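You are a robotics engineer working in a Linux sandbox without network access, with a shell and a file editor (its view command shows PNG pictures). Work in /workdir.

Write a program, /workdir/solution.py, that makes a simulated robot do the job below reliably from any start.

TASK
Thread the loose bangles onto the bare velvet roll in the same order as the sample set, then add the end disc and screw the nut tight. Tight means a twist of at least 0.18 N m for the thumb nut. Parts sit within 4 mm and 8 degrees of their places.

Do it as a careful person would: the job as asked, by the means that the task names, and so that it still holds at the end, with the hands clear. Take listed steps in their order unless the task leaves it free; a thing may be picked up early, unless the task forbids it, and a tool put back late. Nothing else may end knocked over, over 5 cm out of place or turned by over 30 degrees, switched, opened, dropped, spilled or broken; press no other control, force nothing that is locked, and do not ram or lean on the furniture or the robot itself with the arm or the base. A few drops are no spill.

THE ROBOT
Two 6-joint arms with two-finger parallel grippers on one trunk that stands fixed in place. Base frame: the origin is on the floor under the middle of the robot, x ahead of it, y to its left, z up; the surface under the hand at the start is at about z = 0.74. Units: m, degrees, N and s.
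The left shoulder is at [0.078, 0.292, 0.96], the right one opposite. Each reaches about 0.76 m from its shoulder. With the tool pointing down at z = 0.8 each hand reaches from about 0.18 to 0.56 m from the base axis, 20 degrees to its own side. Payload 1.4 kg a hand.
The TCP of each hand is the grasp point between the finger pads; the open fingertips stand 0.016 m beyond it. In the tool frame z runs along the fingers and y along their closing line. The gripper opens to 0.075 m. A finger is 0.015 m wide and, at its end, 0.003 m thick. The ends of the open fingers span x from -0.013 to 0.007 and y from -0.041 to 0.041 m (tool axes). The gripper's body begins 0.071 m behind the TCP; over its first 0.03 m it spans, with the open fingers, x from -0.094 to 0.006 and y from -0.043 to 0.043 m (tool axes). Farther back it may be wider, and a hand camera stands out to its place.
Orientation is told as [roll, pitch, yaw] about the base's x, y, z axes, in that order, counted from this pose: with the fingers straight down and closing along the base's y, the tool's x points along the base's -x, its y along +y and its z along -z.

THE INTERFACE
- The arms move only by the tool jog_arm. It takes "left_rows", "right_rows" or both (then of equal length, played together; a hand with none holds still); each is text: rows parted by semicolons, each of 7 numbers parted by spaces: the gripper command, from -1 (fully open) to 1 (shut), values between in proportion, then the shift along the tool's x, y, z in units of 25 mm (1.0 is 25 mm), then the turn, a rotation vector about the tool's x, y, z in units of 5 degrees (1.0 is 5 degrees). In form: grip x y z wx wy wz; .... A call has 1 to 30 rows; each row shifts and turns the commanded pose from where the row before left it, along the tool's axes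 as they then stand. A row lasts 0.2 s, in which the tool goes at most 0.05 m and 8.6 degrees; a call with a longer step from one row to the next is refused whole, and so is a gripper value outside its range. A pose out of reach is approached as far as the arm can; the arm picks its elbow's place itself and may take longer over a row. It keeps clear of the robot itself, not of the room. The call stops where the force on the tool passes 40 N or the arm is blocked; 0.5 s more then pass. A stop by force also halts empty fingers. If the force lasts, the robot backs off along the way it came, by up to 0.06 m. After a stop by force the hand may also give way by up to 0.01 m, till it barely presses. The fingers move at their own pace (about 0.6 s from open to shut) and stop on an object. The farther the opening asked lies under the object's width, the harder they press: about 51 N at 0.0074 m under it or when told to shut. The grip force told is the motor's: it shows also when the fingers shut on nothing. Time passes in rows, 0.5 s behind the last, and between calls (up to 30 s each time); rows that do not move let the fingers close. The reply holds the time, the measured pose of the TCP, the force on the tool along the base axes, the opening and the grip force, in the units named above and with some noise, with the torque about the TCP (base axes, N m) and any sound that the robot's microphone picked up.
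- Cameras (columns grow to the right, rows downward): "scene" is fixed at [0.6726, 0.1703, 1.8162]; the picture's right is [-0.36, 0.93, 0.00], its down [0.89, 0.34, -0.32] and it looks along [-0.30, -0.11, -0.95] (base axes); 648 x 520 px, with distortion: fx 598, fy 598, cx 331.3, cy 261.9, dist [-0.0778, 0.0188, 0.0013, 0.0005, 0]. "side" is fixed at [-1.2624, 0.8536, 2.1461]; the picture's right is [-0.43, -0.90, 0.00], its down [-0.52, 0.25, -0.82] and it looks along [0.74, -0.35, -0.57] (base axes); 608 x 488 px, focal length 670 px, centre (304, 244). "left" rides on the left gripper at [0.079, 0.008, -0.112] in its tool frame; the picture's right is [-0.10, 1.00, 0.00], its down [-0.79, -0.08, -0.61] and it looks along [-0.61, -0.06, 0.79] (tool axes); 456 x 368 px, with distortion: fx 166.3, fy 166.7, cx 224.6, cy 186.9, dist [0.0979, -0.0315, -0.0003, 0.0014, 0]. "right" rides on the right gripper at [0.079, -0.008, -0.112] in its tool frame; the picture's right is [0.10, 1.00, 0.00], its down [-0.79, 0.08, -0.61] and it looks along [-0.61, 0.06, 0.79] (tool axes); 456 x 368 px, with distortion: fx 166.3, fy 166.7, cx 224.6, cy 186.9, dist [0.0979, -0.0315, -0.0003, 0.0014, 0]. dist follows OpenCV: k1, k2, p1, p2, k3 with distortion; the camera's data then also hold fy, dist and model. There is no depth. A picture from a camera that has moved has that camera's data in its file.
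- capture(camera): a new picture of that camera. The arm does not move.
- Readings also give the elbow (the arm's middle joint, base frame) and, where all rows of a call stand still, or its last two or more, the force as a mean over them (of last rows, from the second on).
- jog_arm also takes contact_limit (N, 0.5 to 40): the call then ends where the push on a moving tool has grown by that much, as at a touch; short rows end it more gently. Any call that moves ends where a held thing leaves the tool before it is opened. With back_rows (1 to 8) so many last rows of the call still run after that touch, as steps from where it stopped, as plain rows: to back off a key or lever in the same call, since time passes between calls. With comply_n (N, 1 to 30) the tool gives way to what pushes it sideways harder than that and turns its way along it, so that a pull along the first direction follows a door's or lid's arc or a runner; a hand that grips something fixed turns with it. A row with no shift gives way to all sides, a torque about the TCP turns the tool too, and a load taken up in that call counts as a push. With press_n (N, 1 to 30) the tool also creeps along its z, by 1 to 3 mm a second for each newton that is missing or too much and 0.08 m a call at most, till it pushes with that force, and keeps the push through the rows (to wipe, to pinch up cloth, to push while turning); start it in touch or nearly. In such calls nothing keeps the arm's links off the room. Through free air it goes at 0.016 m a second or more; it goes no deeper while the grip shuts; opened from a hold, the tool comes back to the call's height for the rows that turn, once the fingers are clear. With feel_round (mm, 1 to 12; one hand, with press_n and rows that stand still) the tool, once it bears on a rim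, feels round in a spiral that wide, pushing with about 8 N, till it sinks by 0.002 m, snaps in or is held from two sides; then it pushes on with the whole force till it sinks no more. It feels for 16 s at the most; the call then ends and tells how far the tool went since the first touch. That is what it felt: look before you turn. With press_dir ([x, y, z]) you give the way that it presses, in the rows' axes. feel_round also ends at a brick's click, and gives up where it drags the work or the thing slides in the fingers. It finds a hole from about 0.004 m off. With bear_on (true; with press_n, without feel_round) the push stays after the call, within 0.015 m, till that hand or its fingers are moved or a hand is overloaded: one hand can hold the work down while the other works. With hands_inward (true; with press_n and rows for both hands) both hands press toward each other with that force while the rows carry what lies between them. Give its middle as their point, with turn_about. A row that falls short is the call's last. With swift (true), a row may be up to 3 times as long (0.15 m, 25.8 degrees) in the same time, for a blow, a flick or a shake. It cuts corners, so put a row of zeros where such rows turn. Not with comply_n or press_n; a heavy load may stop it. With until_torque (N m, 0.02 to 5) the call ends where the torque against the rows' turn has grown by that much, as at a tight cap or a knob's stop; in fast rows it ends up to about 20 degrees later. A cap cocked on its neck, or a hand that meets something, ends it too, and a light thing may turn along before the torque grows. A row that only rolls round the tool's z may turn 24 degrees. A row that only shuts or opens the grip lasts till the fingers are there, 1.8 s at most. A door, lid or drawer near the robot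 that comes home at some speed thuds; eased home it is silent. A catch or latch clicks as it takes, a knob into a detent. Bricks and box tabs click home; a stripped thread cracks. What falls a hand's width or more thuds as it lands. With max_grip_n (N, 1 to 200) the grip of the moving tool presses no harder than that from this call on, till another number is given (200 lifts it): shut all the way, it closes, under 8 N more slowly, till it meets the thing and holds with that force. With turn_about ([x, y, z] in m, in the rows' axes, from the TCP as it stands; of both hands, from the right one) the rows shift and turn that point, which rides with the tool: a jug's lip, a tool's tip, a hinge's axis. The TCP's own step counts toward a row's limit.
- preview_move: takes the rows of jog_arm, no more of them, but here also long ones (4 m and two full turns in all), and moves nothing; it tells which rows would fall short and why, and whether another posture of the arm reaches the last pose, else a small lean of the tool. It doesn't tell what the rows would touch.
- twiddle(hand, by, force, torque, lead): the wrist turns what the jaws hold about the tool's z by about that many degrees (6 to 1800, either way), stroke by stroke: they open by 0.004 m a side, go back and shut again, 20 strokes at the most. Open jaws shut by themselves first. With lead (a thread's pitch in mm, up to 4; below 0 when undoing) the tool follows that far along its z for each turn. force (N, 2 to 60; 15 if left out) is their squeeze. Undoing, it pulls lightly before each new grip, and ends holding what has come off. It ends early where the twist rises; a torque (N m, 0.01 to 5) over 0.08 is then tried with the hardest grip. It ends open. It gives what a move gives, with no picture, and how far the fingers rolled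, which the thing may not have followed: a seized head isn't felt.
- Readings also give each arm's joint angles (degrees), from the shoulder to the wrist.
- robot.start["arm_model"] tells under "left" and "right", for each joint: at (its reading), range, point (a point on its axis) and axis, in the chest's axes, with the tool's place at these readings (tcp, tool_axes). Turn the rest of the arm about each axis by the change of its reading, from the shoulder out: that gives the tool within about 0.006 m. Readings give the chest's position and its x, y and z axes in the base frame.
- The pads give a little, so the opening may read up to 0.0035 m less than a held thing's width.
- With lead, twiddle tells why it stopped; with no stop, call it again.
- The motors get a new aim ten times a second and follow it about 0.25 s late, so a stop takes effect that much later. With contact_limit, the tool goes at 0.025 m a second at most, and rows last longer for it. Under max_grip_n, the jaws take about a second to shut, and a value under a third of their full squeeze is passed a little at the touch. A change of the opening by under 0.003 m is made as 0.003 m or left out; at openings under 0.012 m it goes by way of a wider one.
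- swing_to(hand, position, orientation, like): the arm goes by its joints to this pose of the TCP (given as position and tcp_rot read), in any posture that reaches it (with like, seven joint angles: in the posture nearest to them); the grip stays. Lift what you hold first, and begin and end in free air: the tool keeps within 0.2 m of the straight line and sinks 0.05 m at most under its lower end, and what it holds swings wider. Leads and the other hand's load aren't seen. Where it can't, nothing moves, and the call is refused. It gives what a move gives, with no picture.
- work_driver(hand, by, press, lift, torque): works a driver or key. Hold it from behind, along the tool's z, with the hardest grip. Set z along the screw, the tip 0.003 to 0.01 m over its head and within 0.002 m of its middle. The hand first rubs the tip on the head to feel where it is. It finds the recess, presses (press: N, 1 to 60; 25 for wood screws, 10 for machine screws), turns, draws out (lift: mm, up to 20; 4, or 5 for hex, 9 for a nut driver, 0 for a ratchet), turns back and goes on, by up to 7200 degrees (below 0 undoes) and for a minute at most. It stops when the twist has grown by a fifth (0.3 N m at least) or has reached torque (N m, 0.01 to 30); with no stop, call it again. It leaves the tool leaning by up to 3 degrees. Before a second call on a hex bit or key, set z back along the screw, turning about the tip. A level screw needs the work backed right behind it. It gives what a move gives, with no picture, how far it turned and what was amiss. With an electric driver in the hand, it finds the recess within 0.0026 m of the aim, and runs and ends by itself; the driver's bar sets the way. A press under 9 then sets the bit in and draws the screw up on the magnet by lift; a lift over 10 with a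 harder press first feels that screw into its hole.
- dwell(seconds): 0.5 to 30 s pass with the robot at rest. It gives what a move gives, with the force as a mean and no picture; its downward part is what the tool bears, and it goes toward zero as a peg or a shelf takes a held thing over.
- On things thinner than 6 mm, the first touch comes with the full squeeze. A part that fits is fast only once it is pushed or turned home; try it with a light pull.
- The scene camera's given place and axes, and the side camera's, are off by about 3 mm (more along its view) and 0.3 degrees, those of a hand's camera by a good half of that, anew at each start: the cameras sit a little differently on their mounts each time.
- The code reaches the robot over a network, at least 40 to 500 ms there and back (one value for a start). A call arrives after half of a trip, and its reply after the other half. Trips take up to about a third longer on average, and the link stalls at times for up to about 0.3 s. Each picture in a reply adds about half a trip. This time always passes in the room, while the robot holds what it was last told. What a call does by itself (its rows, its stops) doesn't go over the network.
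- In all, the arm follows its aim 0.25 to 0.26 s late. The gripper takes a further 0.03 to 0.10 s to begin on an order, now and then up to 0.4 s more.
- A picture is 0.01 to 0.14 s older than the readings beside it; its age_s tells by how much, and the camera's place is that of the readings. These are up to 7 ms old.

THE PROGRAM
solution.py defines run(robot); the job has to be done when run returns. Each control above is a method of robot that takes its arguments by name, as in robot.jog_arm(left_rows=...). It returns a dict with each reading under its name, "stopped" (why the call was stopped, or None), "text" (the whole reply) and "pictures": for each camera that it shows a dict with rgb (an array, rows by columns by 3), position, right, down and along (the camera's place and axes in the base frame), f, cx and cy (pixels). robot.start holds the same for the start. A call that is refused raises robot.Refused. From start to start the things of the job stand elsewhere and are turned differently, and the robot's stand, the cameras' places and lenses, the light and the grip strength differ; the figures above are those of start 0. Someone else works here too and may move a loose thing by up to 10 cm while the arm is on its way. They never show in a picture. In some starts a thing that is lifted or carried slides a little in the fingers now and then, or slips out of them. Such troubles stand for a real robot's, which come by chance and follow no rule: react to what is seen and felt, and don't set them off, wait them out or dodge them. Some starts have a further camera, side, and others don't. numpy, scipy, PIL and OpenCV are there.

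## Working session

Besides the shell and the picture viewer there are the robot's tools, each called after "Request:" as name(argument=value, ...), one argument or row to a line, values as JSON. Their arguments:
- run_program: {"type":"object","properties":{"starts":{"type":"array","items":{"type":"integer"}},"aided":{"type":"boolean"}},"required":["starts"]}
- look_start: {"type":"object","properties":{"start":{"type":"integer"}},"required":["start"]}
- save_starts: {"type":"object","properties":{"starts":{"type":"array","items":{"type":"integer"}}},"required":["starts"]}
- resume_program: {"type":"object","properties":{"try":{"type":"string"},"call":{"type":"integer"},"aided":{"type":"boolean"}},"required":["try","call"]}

Start 0 reads:
time_s: 0.0
left_position: [0.2758, 0.1837, 1.0195]
left_tcp_rot: [0.1, 0.9, -0.1]
left_force: [-0.9, 0.6, -0.9]
left_torque: [-0.02, 0.03, 0.01]
left_finger_gap: 0.075
left_finger_force: 0.1
left_joint angles: [23.9, 4.1, 0.0, 91.5, 85.3, 89.7, 23.8]
left_elbow: [0.095, 0.284, 1.2229]
right_position: [0.2592, -0.0838, 1.0196]
right_tcp_rot: [0.6, 0.1, 0.2]
right_force: [-0.1, 0.0, 0.1]
right_torque: [-0.05, -0.02, -0.01]
right_finger_gap: 0.075
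right_finger_force: 0.0
right_joint angles: [41.4, 12.1, 0.0, 82.1, 85.4, 89.5, 41.2]
right_elbow: [0.117, -0.2499, 1.218]
chest position: [-0.0001, 0.0001, 0.9599]
chest axes: [[1.0, 0.0004, 0.0], [-0.0004, 1.0, 0.0], [0.0, 0.0, 1.0]]
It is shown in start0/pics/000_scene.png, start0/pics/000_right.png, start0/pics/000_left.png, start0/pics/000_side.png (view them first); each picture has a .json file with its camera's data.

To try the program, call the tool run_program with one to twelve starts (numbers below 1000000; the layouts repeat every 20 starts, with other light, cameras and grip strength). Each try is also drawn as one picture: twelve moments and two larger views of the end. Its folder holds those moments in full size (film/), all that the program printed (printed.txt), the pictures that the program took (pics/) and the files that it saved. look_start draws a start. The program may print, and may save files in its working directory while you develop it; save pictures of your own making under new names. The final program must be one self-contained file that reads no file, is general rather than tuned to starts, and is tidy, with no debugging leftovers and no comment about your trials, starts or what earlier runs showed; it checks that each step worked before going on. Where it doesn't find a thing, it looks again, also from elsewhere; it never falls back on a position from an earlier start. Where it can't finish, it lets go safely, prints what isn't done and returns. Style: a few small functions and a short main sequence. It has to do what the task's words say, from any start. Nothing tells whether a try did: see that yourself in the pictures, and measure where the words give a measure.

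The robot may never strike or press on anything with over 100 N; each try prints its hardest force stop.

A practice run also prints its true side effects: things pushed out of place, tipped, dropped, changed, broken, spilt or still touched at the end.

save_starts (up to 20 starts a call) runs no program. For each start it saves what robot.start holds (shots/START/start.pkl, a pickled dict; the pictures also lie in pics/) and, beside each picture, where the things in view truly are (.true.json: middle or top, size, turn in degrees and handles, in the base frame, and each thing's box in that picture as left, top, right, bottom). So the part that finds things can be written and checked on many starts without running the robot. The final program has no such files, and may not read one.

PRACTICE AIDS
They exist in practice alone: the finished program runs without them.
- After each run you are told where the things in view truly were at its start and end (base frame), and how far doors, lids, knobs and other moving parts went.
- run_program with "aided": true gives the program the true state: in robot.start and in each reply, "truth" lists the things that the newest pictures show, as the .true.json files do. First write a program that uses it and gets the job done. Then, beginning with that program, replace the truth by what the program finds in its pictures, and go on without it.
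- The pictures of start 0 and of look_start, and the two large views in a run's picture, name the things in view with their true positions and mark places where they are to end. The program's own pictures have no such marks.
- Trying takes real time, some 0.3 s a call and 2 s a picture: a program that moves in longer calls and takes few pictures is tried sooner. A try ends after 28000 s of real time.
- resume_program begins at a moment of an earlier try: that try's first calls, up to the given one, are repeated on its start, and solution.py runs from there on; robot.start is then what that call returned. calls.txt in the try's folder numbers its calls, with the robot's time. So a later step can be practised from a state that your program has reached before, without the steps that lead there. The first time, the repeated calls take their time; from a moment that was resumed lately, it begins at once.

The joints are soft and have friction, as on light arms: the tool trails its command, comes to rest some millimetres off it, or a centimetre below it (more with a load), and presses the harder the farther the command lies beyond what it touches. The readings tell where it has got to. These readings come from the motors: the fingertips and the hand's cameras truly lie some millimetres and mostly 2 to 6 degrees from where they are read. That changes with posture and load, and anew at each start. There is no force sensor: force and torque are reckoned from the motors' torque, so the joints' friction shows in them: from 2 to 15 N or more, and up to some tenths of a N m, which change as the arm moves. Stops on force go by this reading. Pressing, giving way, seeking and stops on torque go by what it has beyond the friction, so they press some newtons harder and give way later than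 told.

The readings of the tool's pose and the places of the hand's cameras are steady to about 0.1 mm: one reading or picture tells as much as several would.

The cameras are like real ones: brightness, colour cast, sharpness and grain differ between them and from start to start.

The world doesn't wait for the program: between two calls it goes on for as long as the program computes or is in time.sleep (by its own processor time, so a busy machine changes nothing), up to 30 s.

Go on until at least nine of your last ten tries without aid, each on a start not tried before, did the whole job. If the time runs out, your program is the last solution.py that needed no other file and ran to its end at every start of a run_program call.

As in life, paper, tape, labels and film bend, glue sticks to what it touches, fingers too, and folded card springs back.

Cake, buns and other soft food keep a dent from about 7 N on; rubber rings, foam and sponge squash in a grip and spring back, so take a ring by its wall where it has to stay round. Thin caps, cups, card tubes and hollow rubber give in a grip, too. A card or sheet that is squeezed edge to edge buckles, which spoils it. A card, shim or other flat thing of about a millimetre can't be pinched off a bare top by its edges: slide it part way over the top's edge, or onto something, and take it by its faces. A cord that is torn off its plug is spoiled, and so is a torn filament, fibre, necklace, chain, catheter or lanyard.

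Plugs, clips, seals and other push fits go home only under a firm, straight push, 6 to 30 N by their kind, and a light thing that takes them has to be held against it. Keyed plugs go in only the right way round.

```bash
cd /workdir; ls -laR . | head -50; cat start0/pics/*.json; nproc; free -g; python3 -V; pip list 2>/dev/null
```

```text
.:
total 16
drwxr-xr-x  4 agent agent 4096 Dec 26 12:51 .
drwxr-xr-x 22 root  root  4096 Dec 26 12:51 ..
drwxr-xr-x  2 agent agent 4096 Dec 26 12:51 pics
drwxr-xr-x  3 agent agent 4096 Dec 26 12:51 start0

./pics:
total 8
drwxr-xr-x 2 agent agent 4096 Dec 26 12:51 .
drwxr-xr-x 4 agent agent 4096 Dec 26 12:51 ..

./start0:
total 12
drwxr-xr-x 3 agent agent 4096 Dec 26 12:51 .
drwxr-xr-x 4 agent agent 4096 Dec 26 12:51 ..
drwxr-xr-x 2 agent agent 4096 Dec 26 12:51 pics

./start0/pics:
total 1444
drwxr-xr-x 2 agent agent   4096 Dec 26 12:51 .
drwxr-xr-x 3 agent agent   4096 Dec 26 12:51 ..
-rw-r--r-- 1 agent agent    276 Jan  1  1970 000_left.json
-rw-r--r-- 1 agent agent 273581 Jan  1  1970 000_left.png
-rw-r--r-- 1 agent agent    278 Jan  1  1970 000_right.json
-rw-r--r-- 1 agent agent 263335 Jan  1  1970 000_right.png
-rw-r--r-- 1 agent agent    276 Jan  1  1970 000_scene.json
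-rw-r--r-- 1 agent agent 490618 Jan  1  1970 000_scene.png
-rw-r--r-- 1 agent agent    200 Jan  1  1970 000_side.json
-rw-r--r-- 1 agent agent 421597 Jan  1  1970 000_side.png
{"position": [0.1997, 0.1922, 1.133], "right": [0.0984, 0.9951, 0.0005], "down": [0.7971, -0.0791, 0.5987], "along": [0.5957, -0.0585, -0.801], "f": 166.3, "cx": 224.6, "cy": 186.9, "fy": 166.7, "dist": [0.0979, -0.0315, -0.0003, 0.0014, 0], "model": "radial", "age_s": 0.042}{"position": [0.1803, -0.0928, 1.1314], "right": [-0.1021, 0.9947, 0.0116], "down": [0.7878, 0.0737, 0.6115], "along": [0.6074, 0.0716, -0.7911], "f": 166.3, "cx": 224.6, "cy": 186.9, "fy": 166.7, "dist": [0.0979, -0.0315, -0.0003, 0.0014, 0], "model": "radial", "age_s": 0.025}{"position": [0.6726, 0.1703, 1.8162], "right": [-0.3554, 0.9347, 0.0], "down": [0.8858, 0.3368, -0.3193], "along": [-0.2984, -0.1135, -0.9477], "f": 598.0, "cx": 331.3, "cy": 261.9, "fy": 598.0, "dist": [-0.0778, 0.0188, 0.0013, 0.0005, 0], "model": "radial", "age_s": 0.019}{"position": [-1.2624, 0.8536, 2.1461], "right": [-0.4291, -0.9032, 0.0], "down": [-0.5191, 0.2466, -0.8183], "along": [0.7392, -0.3512, -0.5747], "f": 670.4, "cx": 304.0, "cy": 244.0, "age_s": 0.043}2
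               total        used        free      shared  buff/cache   available
Mem:               3           0           3           0           0           3
Swap:              0           0           0
Python 3.13.15
```

View /workdir/start0/pics/000_scene.png

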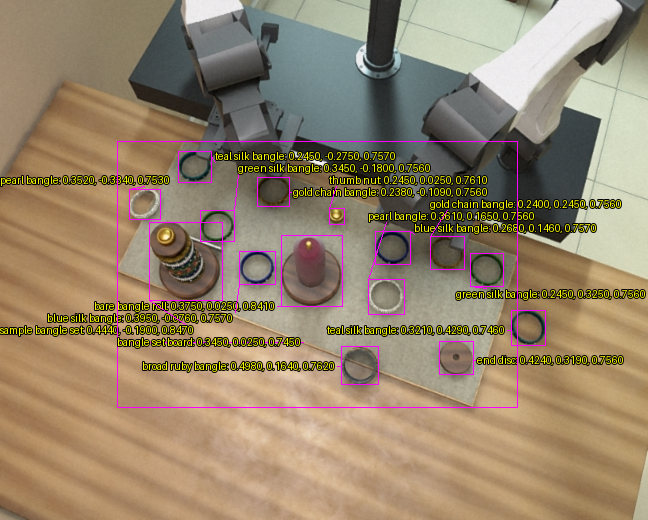

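View /workdir/start0/pics/000_right.png

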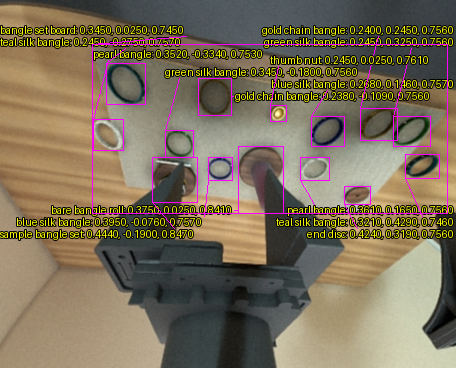

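View /workdir/start0/pics/000_left.png

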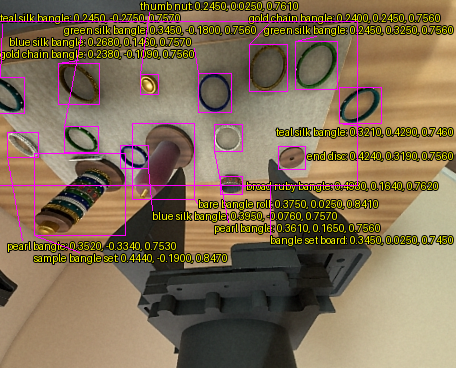

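View /workdir/start0/pics/000_side.png

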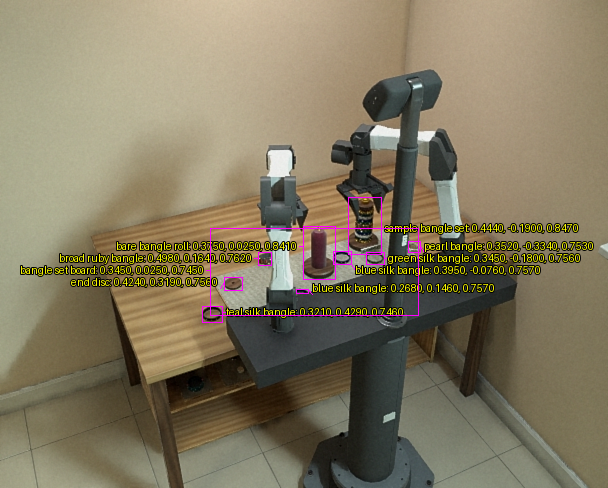

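Request:
save_starts(
  starts=[0,1,2,3,4,5,6,7,8,9,10,11,12,13,14,15,16,17,18,19],
)

```text
shots/0: start.pkl, pics/000_scene.true.json, pics/000_right.true.json, pics/000_left.true.json, pics/000_side.true.json
shots/1: start.pkl, pics/000_scene.true.json, pics/000_right.true.json, pics/000_left.true.json, pics/000_side.true.json
shots/2: start.pkl, pics/000_scene.true.json, pics/000_right.true.json, pics/000_left.true.json, pics/000_side.true.json
shots/3: start.pkl, pics/000_scene.true.json, pics/000_right.true.json, pics/000_left.true.json, pics/000_side.true.json
shots/4: start.pkl, pics/000_scene.true.json, pics/000_right.true.json, pics/000_left.true.json, pics/000_side.true.json
shots/5: start.pkl, pics/000_scene.true.json, pics/000_right.true.json, pics/000_left.true.json, pics/000_side.true.json
shots/6: start.pkl, pics/000_scene.true.json, pics/000_right.true.json, pics/000_left.true.json, pics/000_side.true.json
shots/7: start.pkl, pics/000_scene.true.json, pics/000_right.true.json, pics/000_left.true.json, pics/000_side.true.json
shots/8: start.pkl, pics/000_scene.true.json, pics/000_right.true.json, pics/000_left.true.json, pics/000_side.true.json
shots/9: start.pkl, pics/000_scene.true.json, pics/000_right.true.json, pics/000_left.true.json, pics/000_side.true.json
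shots/10: start.pkl, pics/000_scene.true.json, pics/000_right.true.json, pics/000_left.true.json, pics/000_side.true.json
shots/11: start.pkl, pics/000_scene.true.json, pics/000_right.true.json, pics/000_left.true.json, pics/000_side.true.json
shots/12: start.pkl, pics/000_scene.true.json, pics/000_right.true.json, pics/000_left.true.json, pics/000_side.true.json
shots/13: start.pkl, pics/000_scene.true.json, pics/000_right.true.json, pics/000_left.true.json, pics/000_side.true.json
shots/14: start.pkl, pics/000_scene.true.json, pics/000_right.true.json, pics/000_left.true.json, pics/000_side.true.json
shots/15: start.pkl, pics/000_scene.true.json, pics/000_right.true.json, pics/000_left.true.json, pics/000_side.true.json
shots/16: start.pkl, pics/000_scene.true.json, pics/000_right.true.json, pics/000_left.true.json, pics/000_side.true.json
shots/17: start.pkl, pics/000_scene.true.json, pics/000_right.true.json, pics/000_left.true.json, pics/000_side.true.json
shots/18: start.pkl, pics/000_scene.true.json, pics/000_right.true.json, pics/000_left.true.json, pics/000_side.true.json
shots/19: start.pkl, pics/000_scene.true.json, pics/000_right.true.json, pics/000_left.true.json, pics/000_side.true.json
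```

```bash
cd /workdir; ls shots/0 shots/0/pics; cat shots/0/pics/000_scene.true.json; echo; python3 -c "
import pickle
s=pickle.load(open('shots/0/start.pkl','rb'))
for k,v in s.items():
    if k=='pictures':
        for c,p in v.items(): print(c,{a:(b if a!='rgb' else b.shape) for a,b in p.items()})
    else: print(k,':',v)
"; python3 -c "
import numpy, scipy, cv2, PIL; print(numpy.__version__, scipy.__version__, cv2.__version__, PIL.__version__)"; python3 -c "import matplotlib"; python3 -c "import sklearn"; python3 -c "import torch"; which gcc g++
```

```text
shots/0:
pics
start.pkl

shots/0/pics:
000_left.json
000_left.png
000_left.true.json
000_right.json
000_right.png
000_right.true.json
000_scene.json
000_scene.png
000_scene.true.json
000_side.json
000_side.png
000_side.true.json
{"time_s": 0.0, "things": [{"name": "bare bangle roll", "centre": [0.375, 0.025, 0.841], "size": [0.11, 0.11, 0.18], "yaw": -90.0, "tilt": 0, "foot_top_z": [0.751, 0.931], "box": [281, 235, 342, 306]}, {"name": "gold chain bangle", "centre": [0.238, -0.109, 0.756], "size": [0.063, 0.063, 0.01], "yaw": -123.0, "tilt": 0, "foot_top_z": [0.751, 0.76], "box": [257, 177, 289, 206]}, {"name": "teal silk bangle", "centre": [0.321, 0.429, 0.746], "size": [0.063, 0.063, 0.012], "yaw": 128.0, "tilt": 0, "foot_top_z": [0.74, 0.752], "box": [511, 310, 545, 345]}, {"name": "pearl bangle", "centre": [0.352, -0.334, 0.753], "size": [0.063, 0.063, 0.01], "yaw": -178.0, "tilt": 15, "foot_top_z": [0.74, 0.766], "box": [129, 189, 160, 219]}, {"name": "blue silk bangle", "centre": [0.268, 0.146, 0.757], "size": [0.063, 0.063, 0.012], "yaw": -173.0, "tilt": 0, "foot_top_z": [0.751, 0.763], "box": [375, 231, 410, 264]}, {"name": "green silk bangle", "centre": [0.345, -0.18, 0.756], "size": [0.063, 0.063, 0.01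], "yaw": -90.0, "tilt": 0, "foot_top_z": [0.751, 0.76], "box": [200, 210, 234, 241]}, {"name": "broad ruby bangle", "centre": [0.498, 0.164, 0.762], "size": [0.063, 0.063, 0.024], "yaw": 31.0, "tilt": 20, "foot_top_z": [0.736, 0.787], "box": [341, 346, 378, 384]}, {"name": "green silk bangle", "centre": [0.245, 0.325, 0.756], "size": [0.063, 0.063, 0.01], "yaw": -90.0, "tilt": 0, "foot_top_z": [0.751, 0.76], "box": [470, 253, 503, 286]}, {"name": "blue silk bangle", "centre": [0.395, -0.076, 0.757], "size": [0.063, 0.063, 0.012], "yaw": -2.0, "tilt": 0, "foot_top_z": [0.751, 0.763], "box": [239, 251, 275, 284]}, {"name": "pearl bangle", "centre": [0.361, 0.165, 0.756], "size": [0.063, 0.063, 0.01], "yaw": 161.0, "tilt": 0, "foot_top_z": [0.751, 0.76], "box": [368, 279, 404, 314]}, {"name": "teal silk bangle", "centre": [0.245, -0.275, 0.757], "size": [0.063, 0.063, 0.012], "yaw": -90.0, "tilt": 0, "foot_top_z": [0.751, 0.763], "box": [178, 151, 211, 182]}, {"name": "gold chain bangle", "centre": [0.24, 0.245, 0.756], "size": [0.063, 0.063, 0.01], "yaw": 98.0, "tilt": 0, "foot_top_z": [0.751, 0.76], "box": [430, 236, 464, 269]}, {"name": "end disc", "centre": [0.424, 0.319, 0.756], "size": [0.059, 0.059, 0.01], "yaw": 116.0, "tilt": 0, "foot_top_z": [0.751, 0.761], "box": [439, 341, 473, 374]}, {"name": "thumb nut", "centre": [0.245, 0.025, 0.761], "size": [0.028, 0.028, 0.02], "yaw": -90.0, "tilt": 0, "foot_top_z": [0.751, 0.771], "box": [329, 208, 344, 224]}, {"name": "sample bangle set", "centre": [0.444, -0.19, 0.847], "size": [0.11, 0.112, 0.192], "yaw": -90.0, "tilt": 0, "foot_top_z": [0.751, 0.943], "box": [149, 222, 222, 300]}, {"name": "bangle set board", "centre": [0.345, 0.025, 0.745], "size": [0.7, 0.3, 0.011], "yaw": -90.0, "tilt": 0, "foot_top_z": [0.74, 0.751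], "box": [117, 141, 517, 407]}]}
stopped : None
text : time_s: 0.0
left_position: [0.2758, 0.1837, 1.0195]
left_tcp_rot: [0.1, 0.9, -0.1]
left_force: [-0.9, 0.6, -0.9]
left_torque: [-0.02, 0.03, 0.01]
left_finger_gap: 0.075
left_finger_force: 0.1
left_joint angles: [23.9, 4.1, 0.0, 91.5, 85.3, 89.7, 23.8]
left_elbow: [0.095, 0.284, 1.2229]
right_position: [0.2592, -0.0838, 1.0196]
right_tcp_rot: [0.6, 0.1, 0.2]
right_force: [-0.1, 0.0, 0.1]
right_torque: [-0.05, -0.02, -0.01]
right_finger_gap: 0.075
right_finger_force: 0.0
right_joint angles: [41.4, 12.1, 0.0, 82.1, 85.4, 89.5, 41.2]
right_elbow: [0.117, -0.2499, 1.218]
chest position: [-0.0001, 0.0001, 0.9599]
chest axes: [[1.0, 0.0004, 0.0], [-0.0004, 1.0, 0.0], [0.0, 0.0, 1.0]]
time_s : 0.0
left_position : [0.2758, 0.1837, 1.0195]
left_tcp_rot : [0.1, 0.9, -0.1]
left_force : [-0.9, 0.6, -0.9]
left_torque : [-0.02, 0.03, 0.01]
left_finger_gap : 0.075
left_finger_force : 0.1
left_joint angles : [23.9, 4.1, 0.0, 91.5, 85.3, 89.7, 23.8]
left_elbow : [0.095, 0.284, 1.2229]
right_position : [0.2592, -0.0838, 1.0196]
right_tcp_rot : [0.6, 0.1, 0.2]
right_force : [-0.1, 0.0, 0.1]
right_torque : [-0.05, -0.02, -0.01]
right_finger_gap : 0.075
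right_finger_force : 0.0
right_joint angles : [41.4, 12.1, 0.0, 82.1, 85.4, 89.5, 41.2]
right_elbow : [0.117, -0.2499, 1.218]
chest position : [-0.0001, 0.0001, 0.9599]
chest axes : [[1.0, 0.0004, 0.0], [-0.0004, 1.0, 0.0], [0.0, 0.0, 1.0]]
scene {'position': array([0.6726, 0.1703, 1.8162]), 'right': array([-0.3554,  0.9347,  0.    ]), 'down': array([ 0.8858,  0.3368, -0.3193]), 'along': array([-0.2984, -0.1135, -0.9477]), 'f': 598.0, 'cx': 331.3, 'cy': 261.9, 'fy': 598.0, 'dist': array([-0.0778,  0.0188,  0.0013,  0.0005,  0.    ]), 'model': 'radial', 'age_s': 0.019, 'rgb': (520, 648, 3)}
right {'position': array([ 0.1803, -0.0928,  1.1314]), 'right': array([-0.1021,  0.9947,  0.0116]), 'down': array([0.7878, 0.0737, 0.6115]), 'along': array([ 0.6074,  0.0716, -0.7911]), 'f': 166.3, 'cx': 224.6, 'cy': 186.9, 'fy': 166.7, 'dist': array([ 0.0979, -0.0315, -0.0003,  0.0014,  0.    ]), 'model': 'radial', 'age_s': 0.025, 'rgb': (368, 456, 3)}
left {'position': array([0.1997, 0.1922, 1.133 ]), 'right': array([9.840e-02, 9.951e-01, 5.000e-04]), 'down': array([ 0.7971, -0.0791,  0.5987]), 'along': array([ 0.5957, -0.0585, -0.801 ]), 'f': 166.3, 'cx': 224.6, 'cy': 186.9, 'fy': 166.7, 'dist': array([ 0.0979, -0.0315, -0.0003,  0.0014,  0.    ]), 'model': 'radial', 'age_s': 0.042, 'rgb': (368, 456, 3)}
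side {'position': array([-1.2624,  0.8536,  2.1461]), 'right': array([-0.4291, -0.9032,  0.    ]), 'down': array([-0.5191,  0.2466, -0.8183]), 'along': array([ 0.7392, -0.3512, -0.5747]), 'f': 670.4, 'cx': 304.0, 'cy': 244.0, 'age_s': 0.043, 'rgb': (488, 608, 3)}
arm_model : {'left': {'at': [23.95, 4.1, 0.0, 91.52, 85.26, 89.67, 23.79], 'range': [[-148.0, 173.0], [-88.0, 118.0], [0.0, 0.0], [2.0, 175.0], [-88.0, 88.0], [2.0, 178.0], [-118.0, 118.0]], 'point': [[0.06, 0.3, -0.0409], [0.0783, 0.2919, 0.0], [0.0783, 0.2919, 0.0], [0.0955, 0.2842, 0.2633], [0.3238, 0.1828, 0.299], [0.3588, 0.1673, 0.2244], [0.3221, 0.1834, 0.1897]], 'axis': [[0.0, 0.0, -1.0], [0.4059, 0.9139, 0.0], [0.0, 0.0, 0.0], [0.4059, 0.9139, 0.0], [0.4059, 0.9139, 0.0], [0.9138, -0.4058, -0.0155], [0.0165, -0.0011, 0.9999]], 'slides': [False, False, False, False, False, False, False], 'tcp': [0.276, 0.1836, 0.0595], 'tool_axes': [[-0.9999, 0.0026, 0.0165], [0.0026, 1.0, 0.001], [-0.0165, 0.0011, -0.9999]]}, 'right': {'at': [41.39, 12.1, 0.0, 82.15, 85.43, 89.5, 41.23], 'range': [[-148.0, 173.0], [-88.0, 118.0], [0.0, 0.0], [2.0, 175.0], [-88.0, 88.0], [2.0, 178.0], [-118.0, 118.0]], 'point': [[0.06, -0.3, -0.0409], [0.075, -0.2868, 0.0], [0.075, -0.2868, 0.0], [0.1165, -0.2502, 0.2581], [0.3032, -0.0857, 0.2998], [0.3331, -0.0593, 0.226], [0.3034, -0.0851, 0.1905]], 'axis': [[0.0, 0.0, 1.0], [-0.6611, 0.7503, 0.0], [0.0, 0.0, 0.0], [-0.6611, 0.7503, 0.0], [-0.6611, 0.7503, 0.0], [-0.7503, -0.6611, -0.0056], [-0.0016, 0.0103, -0.9999]], 'slides': [False, False, False, False, False, False, False], 'tcp': [0.2592, -0.0838, 0.0596], 'tool_axes': [[-1.0, -0.0027, 0.0016], [-0.0027, 0.9999, 0.0103], [-0.0016, 0.0103, -0.9999]]}}
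2.3.5 1.16.1 4.12.0 12.3.0Traceback (most recent call last):
  File "<string>", line 1, in <module>
    import matplotlib
ModuleNotFoundError: No module named 'matplotlib'
Traceback (most recent call last):
  File "<string>", line 1, in <module>
    import sklearn
ModuleNotFoundError: No module named 'sklearn'
Traceback (most recent call last):
  File "<string>", line 1, in <module>
    import torch
ModuleNotFoundError: No module named 'torch'
which: no gcc in (/usr/local/sbin:/usr/local/bin:/usr/sbin:/usr/bin:/sbin:/bin)
which: no g++ in (/usr/local/sbin:/usr/local/bin:/usr/sbin:/usr/bin:/sbin:/bin)
```

```bash
cd /workdir; mkdir -p dev view; cat > dev/summ.py <<'E'
import pickle, json, sys, numpy as np
for i in range(20):
    s=pickle.load(open(f'shots/{i}/start.pkl','rb'))
    t=json.load(open(f'shots/{i}/pics/000_scene.true.json'))['things']
    print('---',i, s['left_position'], s['right_position'], 'scene', s['pictures']['scene']['position'], s['pictures']['scene']['f'], s['pictures']['scene']['rgb'].shape, 'hand f', s['pictures']['left']['f'], s['pictures']['left']['rgb'].shape, list(s['pictures']), s['chest position'])
    for x in sorted(t,key=lambda x:x['name']):
        print('   ',x['name'],x['centre'],x['size'],x['yaw'],x['tilt'])
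E
python3 dev/summ.py | head -150
```

```text
--- 0 [0.2758, 0.1837, 1.0195] [0.2592, -0.0838, 1.0196] scene [0.6726 0.1703 1.8162] 598.0 (520, 648, 3) hand f 166.3 (368, 456, 3) ['scene', 'right', 'left', 'side'] [-0.0001, 0.0001, 0.9599]
    bangle set board [0.345, 0.025, 0.745] [0.7, 0.3, 0.011] -90.0 0
    bare bangle roll [0.375, 0.025, 0.841] [0.11, 0.11, 0.18] -90.0 0
    blue silk bangle [0.268, 0.146, 0.757] [0.063, 0.063, 0.012] -173.0 0
    blue silk bangle [0.395, -0.076, 0.757] [0.063, 0.063, 0.012] -2.0 0
    broad ruby bangle [0.498, 0.164, 0.762] [0.063, 0.063, 0.024] 31.0 20
    end disc [0.424, 0.319, 0.756] [0.059, 0.059, 0.01] 116.0 0
    gold chain bangle [0.238, -0.109, 0.756] [0.063, 0.063, 0.01] -123.0 0
    gold chain bangle [0.24, 0.245, 0.756] [0.063, 0.063, 0.01] 98.0 0
    green silk bangle [0.345, -0.18, 0.756] [0.063, 0.063, 0.01] -90.0 0
    green silk bangle [0.245, 0.325, 0.756] [0.063, 0.063, 0.01] -90.0 0
    pearl bangle [0.352, -0.334, 0.753] [0.063, 0.063, 0.01] -178.0 15
    pearl bangle [0.361, 0.165, 0.756] [0.063, 0.063, 0.01] 161.0 0
    sample bangle set [0.444, -0.19, 0.847] [0.11, 0.112, 0.192] -90.0 0
    teal silk bangle [0.321, 0.429, 0.746] [0.063, 0.063, 0.012] 128.0 0
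    teal silk bangle [0.245, -0.275, 0.757] [0.063, 0.063, 0.012] -90.0 0
    thumb nut [0.245, 0.025, 0.761] [0.028, 0.028, 0.02] -90.0 0
--- 1 [0.2983, 0.2573, 1.0202] [0.3968, -0.3037, 0.8851] scene [0.0236 0.0047 1.4928] 333.6 (520, 648, 3) hand f 166.3 (368, 456, 3) ['scene', 'right', 'left', 'side'] [0.0, -0.0002, 0.9599]
    bangle set board [0.351, 0.011, 0.745] [0.7, 0.3, 0.011] -91.0 0
    bare bangle roll [0.397, 0.064, 0.841] [0.11, 0.11, 0.18] -113.0 0
    blue silk bangle [0.214, 0.1, 0.757] [0.063, 0.063, 0.012] -89.0 0
    blue silk bangle [0.329, -0.155, 0.757] [0.063, 0.063, 0.012] -74.0 0
    broad ruby bangle [0.506, 0.214, 0.762] [0.063, 0.063, 0.024] 28.0 21
    end disc [0.34, 0.424, 0.745] [0.059, 0.059, 0.01] -73.0 0
    gold chain bangle [0.212, -0.189, 0.756] [0.063, 0.063, 0.01] 35.0 0
    gold chain bangle [0.212, 0.237, 0.756] [0.063, 0.063, 0.01] 70.0 0
    green silk bangle [0.206, 0.009, 0.756] [0.063, 0.063, 0.01] -179.0 0
    green silk bangle [0.44, 0.422, 0.745] [0.063, 0.063, 0.01] -100.0 0
    pearl bangle [0.335, -0.355, 0.751] [0.063, 0.063, 0.01] -168.0 13
    pearl bangle [0.355, 0.216, 0.756] [0.063, 0.063, 0.01] -91.0 0
    sample bangle set [0.446, -0.206, 0.847] [0.11, 0.112, 0.192] -91.0 0
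    teal silk bangle [0.357, 0.311, 0.757] [0.063, 0.063, 0.012] -91.0 0
    teal silk bangle [0.213, -0.286, 0.757] [0.063, 0.063, 0.012] 0.0 0
    thumb nut [0.278, -0.007, 0.761] [0.028, 0.028, 0.02] -74.0 0
--- 2 [0.2946, 0.1624, 1.0217] [0.2631, -0.0727, 1.0203] scene [0.6182 0.2086 1.8679] 539.1 (520, 648, 3) hand f 166.3 (368, 456, 3) ['scene', 'right', 'left', 'side'] [0.0001, 0.0, 0.96]
    bangle set board [0.345, -0.025, 0.745] [0.7, 0.3, 0.011] -90.0 0
    bare bangle roll [0.389, 0.029, 0.841] [0.11, 0.11, 0.18] 85.0 0
    blue silk bangle [0.209, 0.034, 0.757] [0.063, 0.063, 0.012] -25.0 0
    blue silk bangle [0.276, -0.131, 0.757] [0.063, 0.063, 0.012] -176.0 0
    broad ruby bangle [0.543, 0.236, 0.752] [0.063, 0.063, 0.024] 117.0 0
    end disc [0.331, 0.348, 0.751] [0.059, 0.059, 0.01] 136.0 12
    gold chain bangle [0.245, -0.23, 0.756] [0.063, 0.063, 0.01] -90.0 0
    gold chain bangle [0.245, 0.18, 0.756] [0.063, 0.063, 0.01] -90.0 0
    green silk bangle [0.327, -0.213, 0.756] [0.063, 0.063, 0.01] 6.0 0
    green silk bangle [0.245, 0.275, 0.756] [0.063, 0.063, 0.01] -90.0 0
    pearl bangle [0.443, -0.404, 0.749] [0.063, 0.063, 0.01] -17.0 9
    pearl bangle [0.345, 0.18, 0.756] [0.063, 0.063, 0.01] -90.0 0
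    sample bangle set [0.444, -0.24, 0.847] [0.11, 0.112, 0.192] -90.0 0
    teal silk bangle [0.23, 0.372, 0.746] [0.063, 0.063, 0.012] -103.0 0
    teal silk bangle [0.234, -0.36, 0.757] [0.063, 0.063, 0.012] 81.0 0
    thumb nut [0.326, -0.065, 0.761] [0.028, 0.028, 0.02] 84.0 0
--- 3 [0.2514, 0.1101, 1.0197] [0.2506, -0.1053, 1.0198] scene [0.4978 0.0369 1.8562] 521.5 (520, 648, 3) hand f 166.3 (368, 456, 3) ['scene', 'right', 'left', 'side'] [0.0001, 0.0, 0.9599]
    bangle set board [0.498, -0.066, 0.745] [0.7, 0.3, 0.011] -89.0 0
    bare bangle roll [0.528, -0.065, 0.841] [0.11, 0.11, 0.18] -89.0 0
    blue silk bangle [0.359, -0.138, 0.757] [0.063, 0.063, 0.012] -133.0 0
    blue silk bangle [0.496, 0.05, 0.757] [0.063, 0.063, 0.012] -3.0 0
    broad ruby bangle [0.587, 0.063, 0.763] [0.063, 0.063, 0.024] 163.0 0
    end disc [0.576, 0.271, 0.756] [0.059, 0.059, 0.01] -22.0 0
    gold chain bangle [0.377, -0.235, 0.756] [0.063, 0.063, 0.01] 166.0 0
    gold chain bangle [0.388, 0.057, 0.756] [0.063, 0.063, 0.01] 98.0 0
    green silk bangle [0.501, -0.271, 0.756] [0.063, 0.063, 0.01] -89.0 0
    green silk bangle [0.393, 0.233, 0.756] [0.063, 0.063, 0.01] -89.0 0
    pearl bangle [0.502, -0.366, 0.756] [0.063, 0.063, 0.01] -89.0 0
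    pearl bangle [0.523, 0.164, 0.756] [0.063, 0.063, 0.01] -52.0 0
    sample bangle set [0.6, -0.279, 0.847] [0.11, 0.112, 0.192] -89.0 0
    teal silk bangle [0.406, 0.323, 0.746] [0.063, 0.063, 0.012] -72.0 0
    teal silk bangle [0.349, -0.38, 0.755] [0.063, 0.063, 0.012] 88.0 18
    thumb nut [0.411, -0.025, 0.761] [0.028, 0.028, 0.02] -116.0 0
--- 4 [0.2604, 0.296, 1.0187] [0.3987, -0.3032, 0.8837] scene [0.5769 0.371  1.8241] 579.8 (520, 648, 3) hand f 166.3 (368, 456, 3) ['scene', 'right', 'left', 'side'] [-0.0, 0.0001, 0.96]
    bangle set board [0.345, 0.075, 0.745] [0.7, 0.3, 0.011] -90.0 0
    bare bangle roll [0.375, 0.075, 0.841] [0.11, 0.11, 0.18] -90.0 0
    blue silk bangle [0.302, 0.194, 0.757] [0.063, 0.063, 0.012] 3.0 0
    blue silk bangle [0.245, -0.035, 0.757] [0.063, 0.063, 0.012] -90.0 0
    broad ruby bangle [0.445, 0.244, 0.763] [0.063, 0.063, 0.024] 119.0 0
    end disc [0.443, 0.473, 0.745] [0.059, 0.059, 0.01] 92.0 0
    gold chain bangle [0.236, -0.128, 0.756] [0.063, 0.063, 0.01] -177.0 0
    gold chain bangle [0.245, 0.28, 0.756] [0.063, 0.063, 0.01] -90.0 0
    green silk bangle [0.203, 0.047, 0.756] [0.063, 0.063, 0.01] -88.0 0
    green silk bangle [0.232, 0.472, 0.745] [0.063, 0.063, 0.01] -109.0 0
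    pearl bangle [0.407, -0.291, 0.752] [0.063, 0.063, 0.01] -95.0 13
    pearl bangle [0.325, 0.306, 0.756] [0.063, 0.063, 0.01] -169.0 0
    sample bangle set [0.444, -0.14, 0.847] [0.11, 0.112, 0.192] -90.0 0
    teal silk bangle [0.347, 0.416, 0.757] [0.063, 0.063, 0.012] -86.0 0
    teal silk bangle [0.207, -0.222, 0.757] [0.063, 0.063, 0.012] -55.0 0
    thumb nut [0.318, -0.018, 0.761] [0.028, 0.028, 0.02] 65.0 0
--- 5 [0.2931, 0.1632, 1.0203] [0.2657, -0.0586, 1.0205] scene [0.0147 0.0042 1.4842] 351.0 (520, 648, 3) hand f 166.3 (368, 456, 3) ['scene', 'right', 'left', 'side'] [0.0, 0.0001, 0.9601]
    bangle set board [0.331, 0.017, 0.745] [0.7, 0.3, 0.011] -90.0 0
    bare bangle roll [0.369, -0.036, 0.841] [0.11, 0.11, 0.18] 47.0 0
    blue silk bangle [0.23, 0.127, 0.757] [0.063, 0.063, 0.012] -90.0 0
    blue silk bangle [0.231, -0.093, 0.757] [0.063, 0.063, 0.012] -90.0 0
    broad ruby bangle [0.488, 0.113, 0.76] [0.063, 0.063, 0.024] 174.0 17
    end disc [0.399, 0.421, 0.745] [0.059, 0.059, 0.01] 175.0 0
    gold chain bangle [0.207, -0.211, 0.756] [0.063, 0.063, 0.01] -1.0 0
    gold chain bangle [0.216, 0.225, 0.756] [0.063, 0.063, 0.01] -11.0 0
    green silk bangle [0.308, -0.21, 0.756] [0.063, 0.063, 0.01] -180.0 0
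    green silk bangle [0.378, 0.294, 0.756] [0.063, 0.063, 0.01] -110.0 0
    pearl bangle [0.336, -0.329, 0.756] [0.063, 0.063, 0.01] -59.0 0
    pearl bangle [0.315, 0.144, 0.756] [0.063, 0.063, 0.01] -20.0 0
    sample bangle set [0.431, -0.197, 0.847] [0.11, 0.112, 0.192] -90.0 0
    teal silk bangle [0.249, 0.422, 0.746] [0.063, 0.063, 0.012] 94.0 0
    teal silk bangle [0.224, -0.309, 0.757] [0.063, 0.063, 0.012] -24.0 0
    thumb nut [0.231, 0.017, 0.761] [0.028, 0.028, 0.02] -90.0 0
--- 6 [0.2988, 0.1503, 1.0208] [0.2611, -0.076, 1.0205] scene [0.5686 0.2281 2.1848] 654.3 (520, 648, 3) hand f 166.3 (368, 456, 3) ['scene', 'right', 'left', 'side'] [-0.0002, -0.0, 0.96]
    bangle set board [0.34, -0.014, 0.745] [0.7, 0.3, 0.011] -89.0 0
    bare bangle roll [0.381, -0.059, 0.841] [0.11, 0.11, 0.18] -135.0 0
    blue silk bangle [0.219, 0.052, 0.757] [0.063, 0.063, 0.012] 163.0 0
    blue silk bangle [0.205, -0.079, 0.757] [0.063, 0.063, 0.012] -81.0 0
    broad ruby bangle [0.498, 0.152, 0.76] [0.063, 0.063, 0.024] 44.0 16
    end disc [0.438, 0.278, 0.756] [0.059, 0.059, 0.01] 12.0 0
    gold chain bangle [0.263, -0.206, 0.756] [0.063, 0.063, 0.01] -91.0 0
    gold chain bangle [0.236, 0.19, 0.756] [0.063, 0.063, 0.01] -89.0 0
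    green silk bangle [0.343, -0.219, 0.756] [0.063, 0.063, 0.01] -89.0 0
    green silk bangle [0.323, 0.261, 0.756] [0.063, 0.063, 0.01] -135.0 0
    pearl bangle [0.386, -0.386, 0.751] [0.063, 0.063, 0.01] -121.0 11
    pearl bangle [0.326, 0.127, 0.756] [0.063, 0.063, 0.01] 159.0 0
    sample bangle set [0.442, -0.227, 0.847] [0.11, 0.112, 0.192] -89.0 0
    teal silk bangle [0.365, 0.368, 0.746] [0.063, 0.063, 0.012] -130.0 0
    teal silk bangle [0.244, -0.315, 0.757] [0.063, 0.063, 0.012] -89.0 0
    thumb nut [0.24, -0.015, 0.761] [0.028, 0.028, 0.02] -89.0 0
--- 7 [0.294, 0.4145, 1.0174] [0.3035, -0.2512, 1.0203] scene [0.6483 0.187  1.8836] 526.3 (520, 648, 3) hand f 166.3 (368, 456, 3) ['scene', 'right', 'left', 'side'] [-0.0002, 0.0001, 0.96]
    bangle set board [0.445, -0.125, 0.745] [0.7, 0.3, 0.011] -90.0 0
    bare bangle roll [0.495, -0.164, 0.841] [0.11, 0.11, 0.18] 151.0 0
    blue silk bangle [0.308, -0.045, 0.757] [0.063, 0.063, 0.012] -126.0 0
    blue silk bangle [0.367, -0.244, 0.757] [0.063, 0.063, 0.012] -177.0 0
    broad ruby bangle [0.563, -0.006, 0.763] [0.063, 0.063, 0.024] 26.0 0
    end disc [0.545, 0.175, 0.756] [0.059, 0.059, 0.01] -90.0 0
    gold chain bangle [0.345, -0.33, 0.756] [0.063, 0.063, 0.01] -90.0 0
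    gold chain bangle [0.345, 0.08, 0.756] [0.063, 0.063, 0.01] -90.0 0
    green silk bangle [0.439, -0.376, 0.756] [0.063, 0.063, 0.01] -8.0 0
    green silk bangle [0.409, 0.266, 0.745] [0.063, 0.063, 0.01] 84.0 0
    pearl bangle [0.511, -0.525, 0.745] [0.063, 0.063, 0.01] -94.0 0
    pearl bangle [0.432, -0.009, 0.756] [0.063, 0.063, 0.01] -27.0 0
    sample bangle set [0.544, -0.34, 0.847] [0.11, 0.112, 0.192] -90.0 0
    teal silk bangle [0.508, 0.268, 0.746] [0.063, 0.063, 0.012] 118.0 0
    teal silk bangle [0.326, -0.428, 0.757] [0.063, 0.063, 0.012] 72.0 0
    thumb nut [0.384, -0.145, 0.761] [0.028, 0.028, 0.02] 15.0 0
--- 8 [0.3184, 0.2326, 1.021] [0.3983, -0.3039, 0.8838] scene [0.2592 0.5785 2.1276] 594.3 (520, 648, 3) hand f 166.3 (368, 456, 3) ['scene', 'right', 'left', 'side'] [-0.0001, 0.0001, 0.9603]
    bangle set board [0.345, 0.075, 0.745] [0.7, 0.3, 0.011] -90.0 0
    bare bangle roll [0.386, 0.129, 0.841] [0.11, 0.11, 0.18] 5.0 0
    blue silk bangle [0.251, 0.191, 0.757] [0.063, 0.063, 0.012] -40.0 0
    blue silk bangle [0.224, 0.005, 0.757] [0.063, 0.063, 0.012] 76.0 0
    broad ruby bangle [0.504, 0.229, 0.76] [0.063, 0.063, 0.024] -112.0 16
    end disc [0.412, 0.347, 0.756] [0.059, 0.059, 0.01] 49.0 0
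    gold chain bangle [0.332, -0.051, 0.756] [0.063, 0.063, 0.01] -174.0 0
    gold chain bangle [0.281, 0.317, 0.756] [0.063, 0.063, 0.01] -85.0 0
    green silk bangle [0.307, -0.175, 0.756] [0.063, 0.063, 0.01] -12.0 0
    green silk bangle [0.237, 0.469, 0.745] [0.063, 0.063, 0.01] 93.0 0
    pearl bangle [0.433, -0.256, 0.756] [0.063, 0.063, 0.01] -99.0 0
    pearl bangle [0.399, 0.244, 0.756] [0.063, 0.063, 0.01] -173.0 0
    sample bangle set [0.444, -0.14, 0.847] [0.11, 0.112, 0.192] -90.0 0Traceback (most recent call last):
  File "/workdir/dev/summ.py", line 7, in <module>
    print('   ',x['name'],x['centre'],x['size'],x['yaw'],x['tilt'])
    ~~~~~^^^^^^^^^^^^^^^^^^^^^^^^^^^^^^^^^^^^^^^^^^^^^^^^^^^^^^^^^^
BrokenPipeError: [Errno 32] Broken pipe
```

```bash
cd /workdir; cat > dev/mont.py <<'E'
import pickle, sys, numpy as np, cv2
def load(i): return pickle.load(open(f'shots/{i}/start.pkl','rb'))
for k in range(0,20,4):
    ims=[cv2.resize(load(i)['pictures']['scene']['rgb'],(810,650),interpolation=cv2.INTER_CUBIC) for i in range(k,k+4)]
    m=np.vstack([np.hstack(ims[:2]),np.hstack(ims[2:])])
    cv2.imwrite(f'view/scene_{k}.png',m[...,::-1])
E
python3 dev/mont.py
```

```text
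(no output)
```

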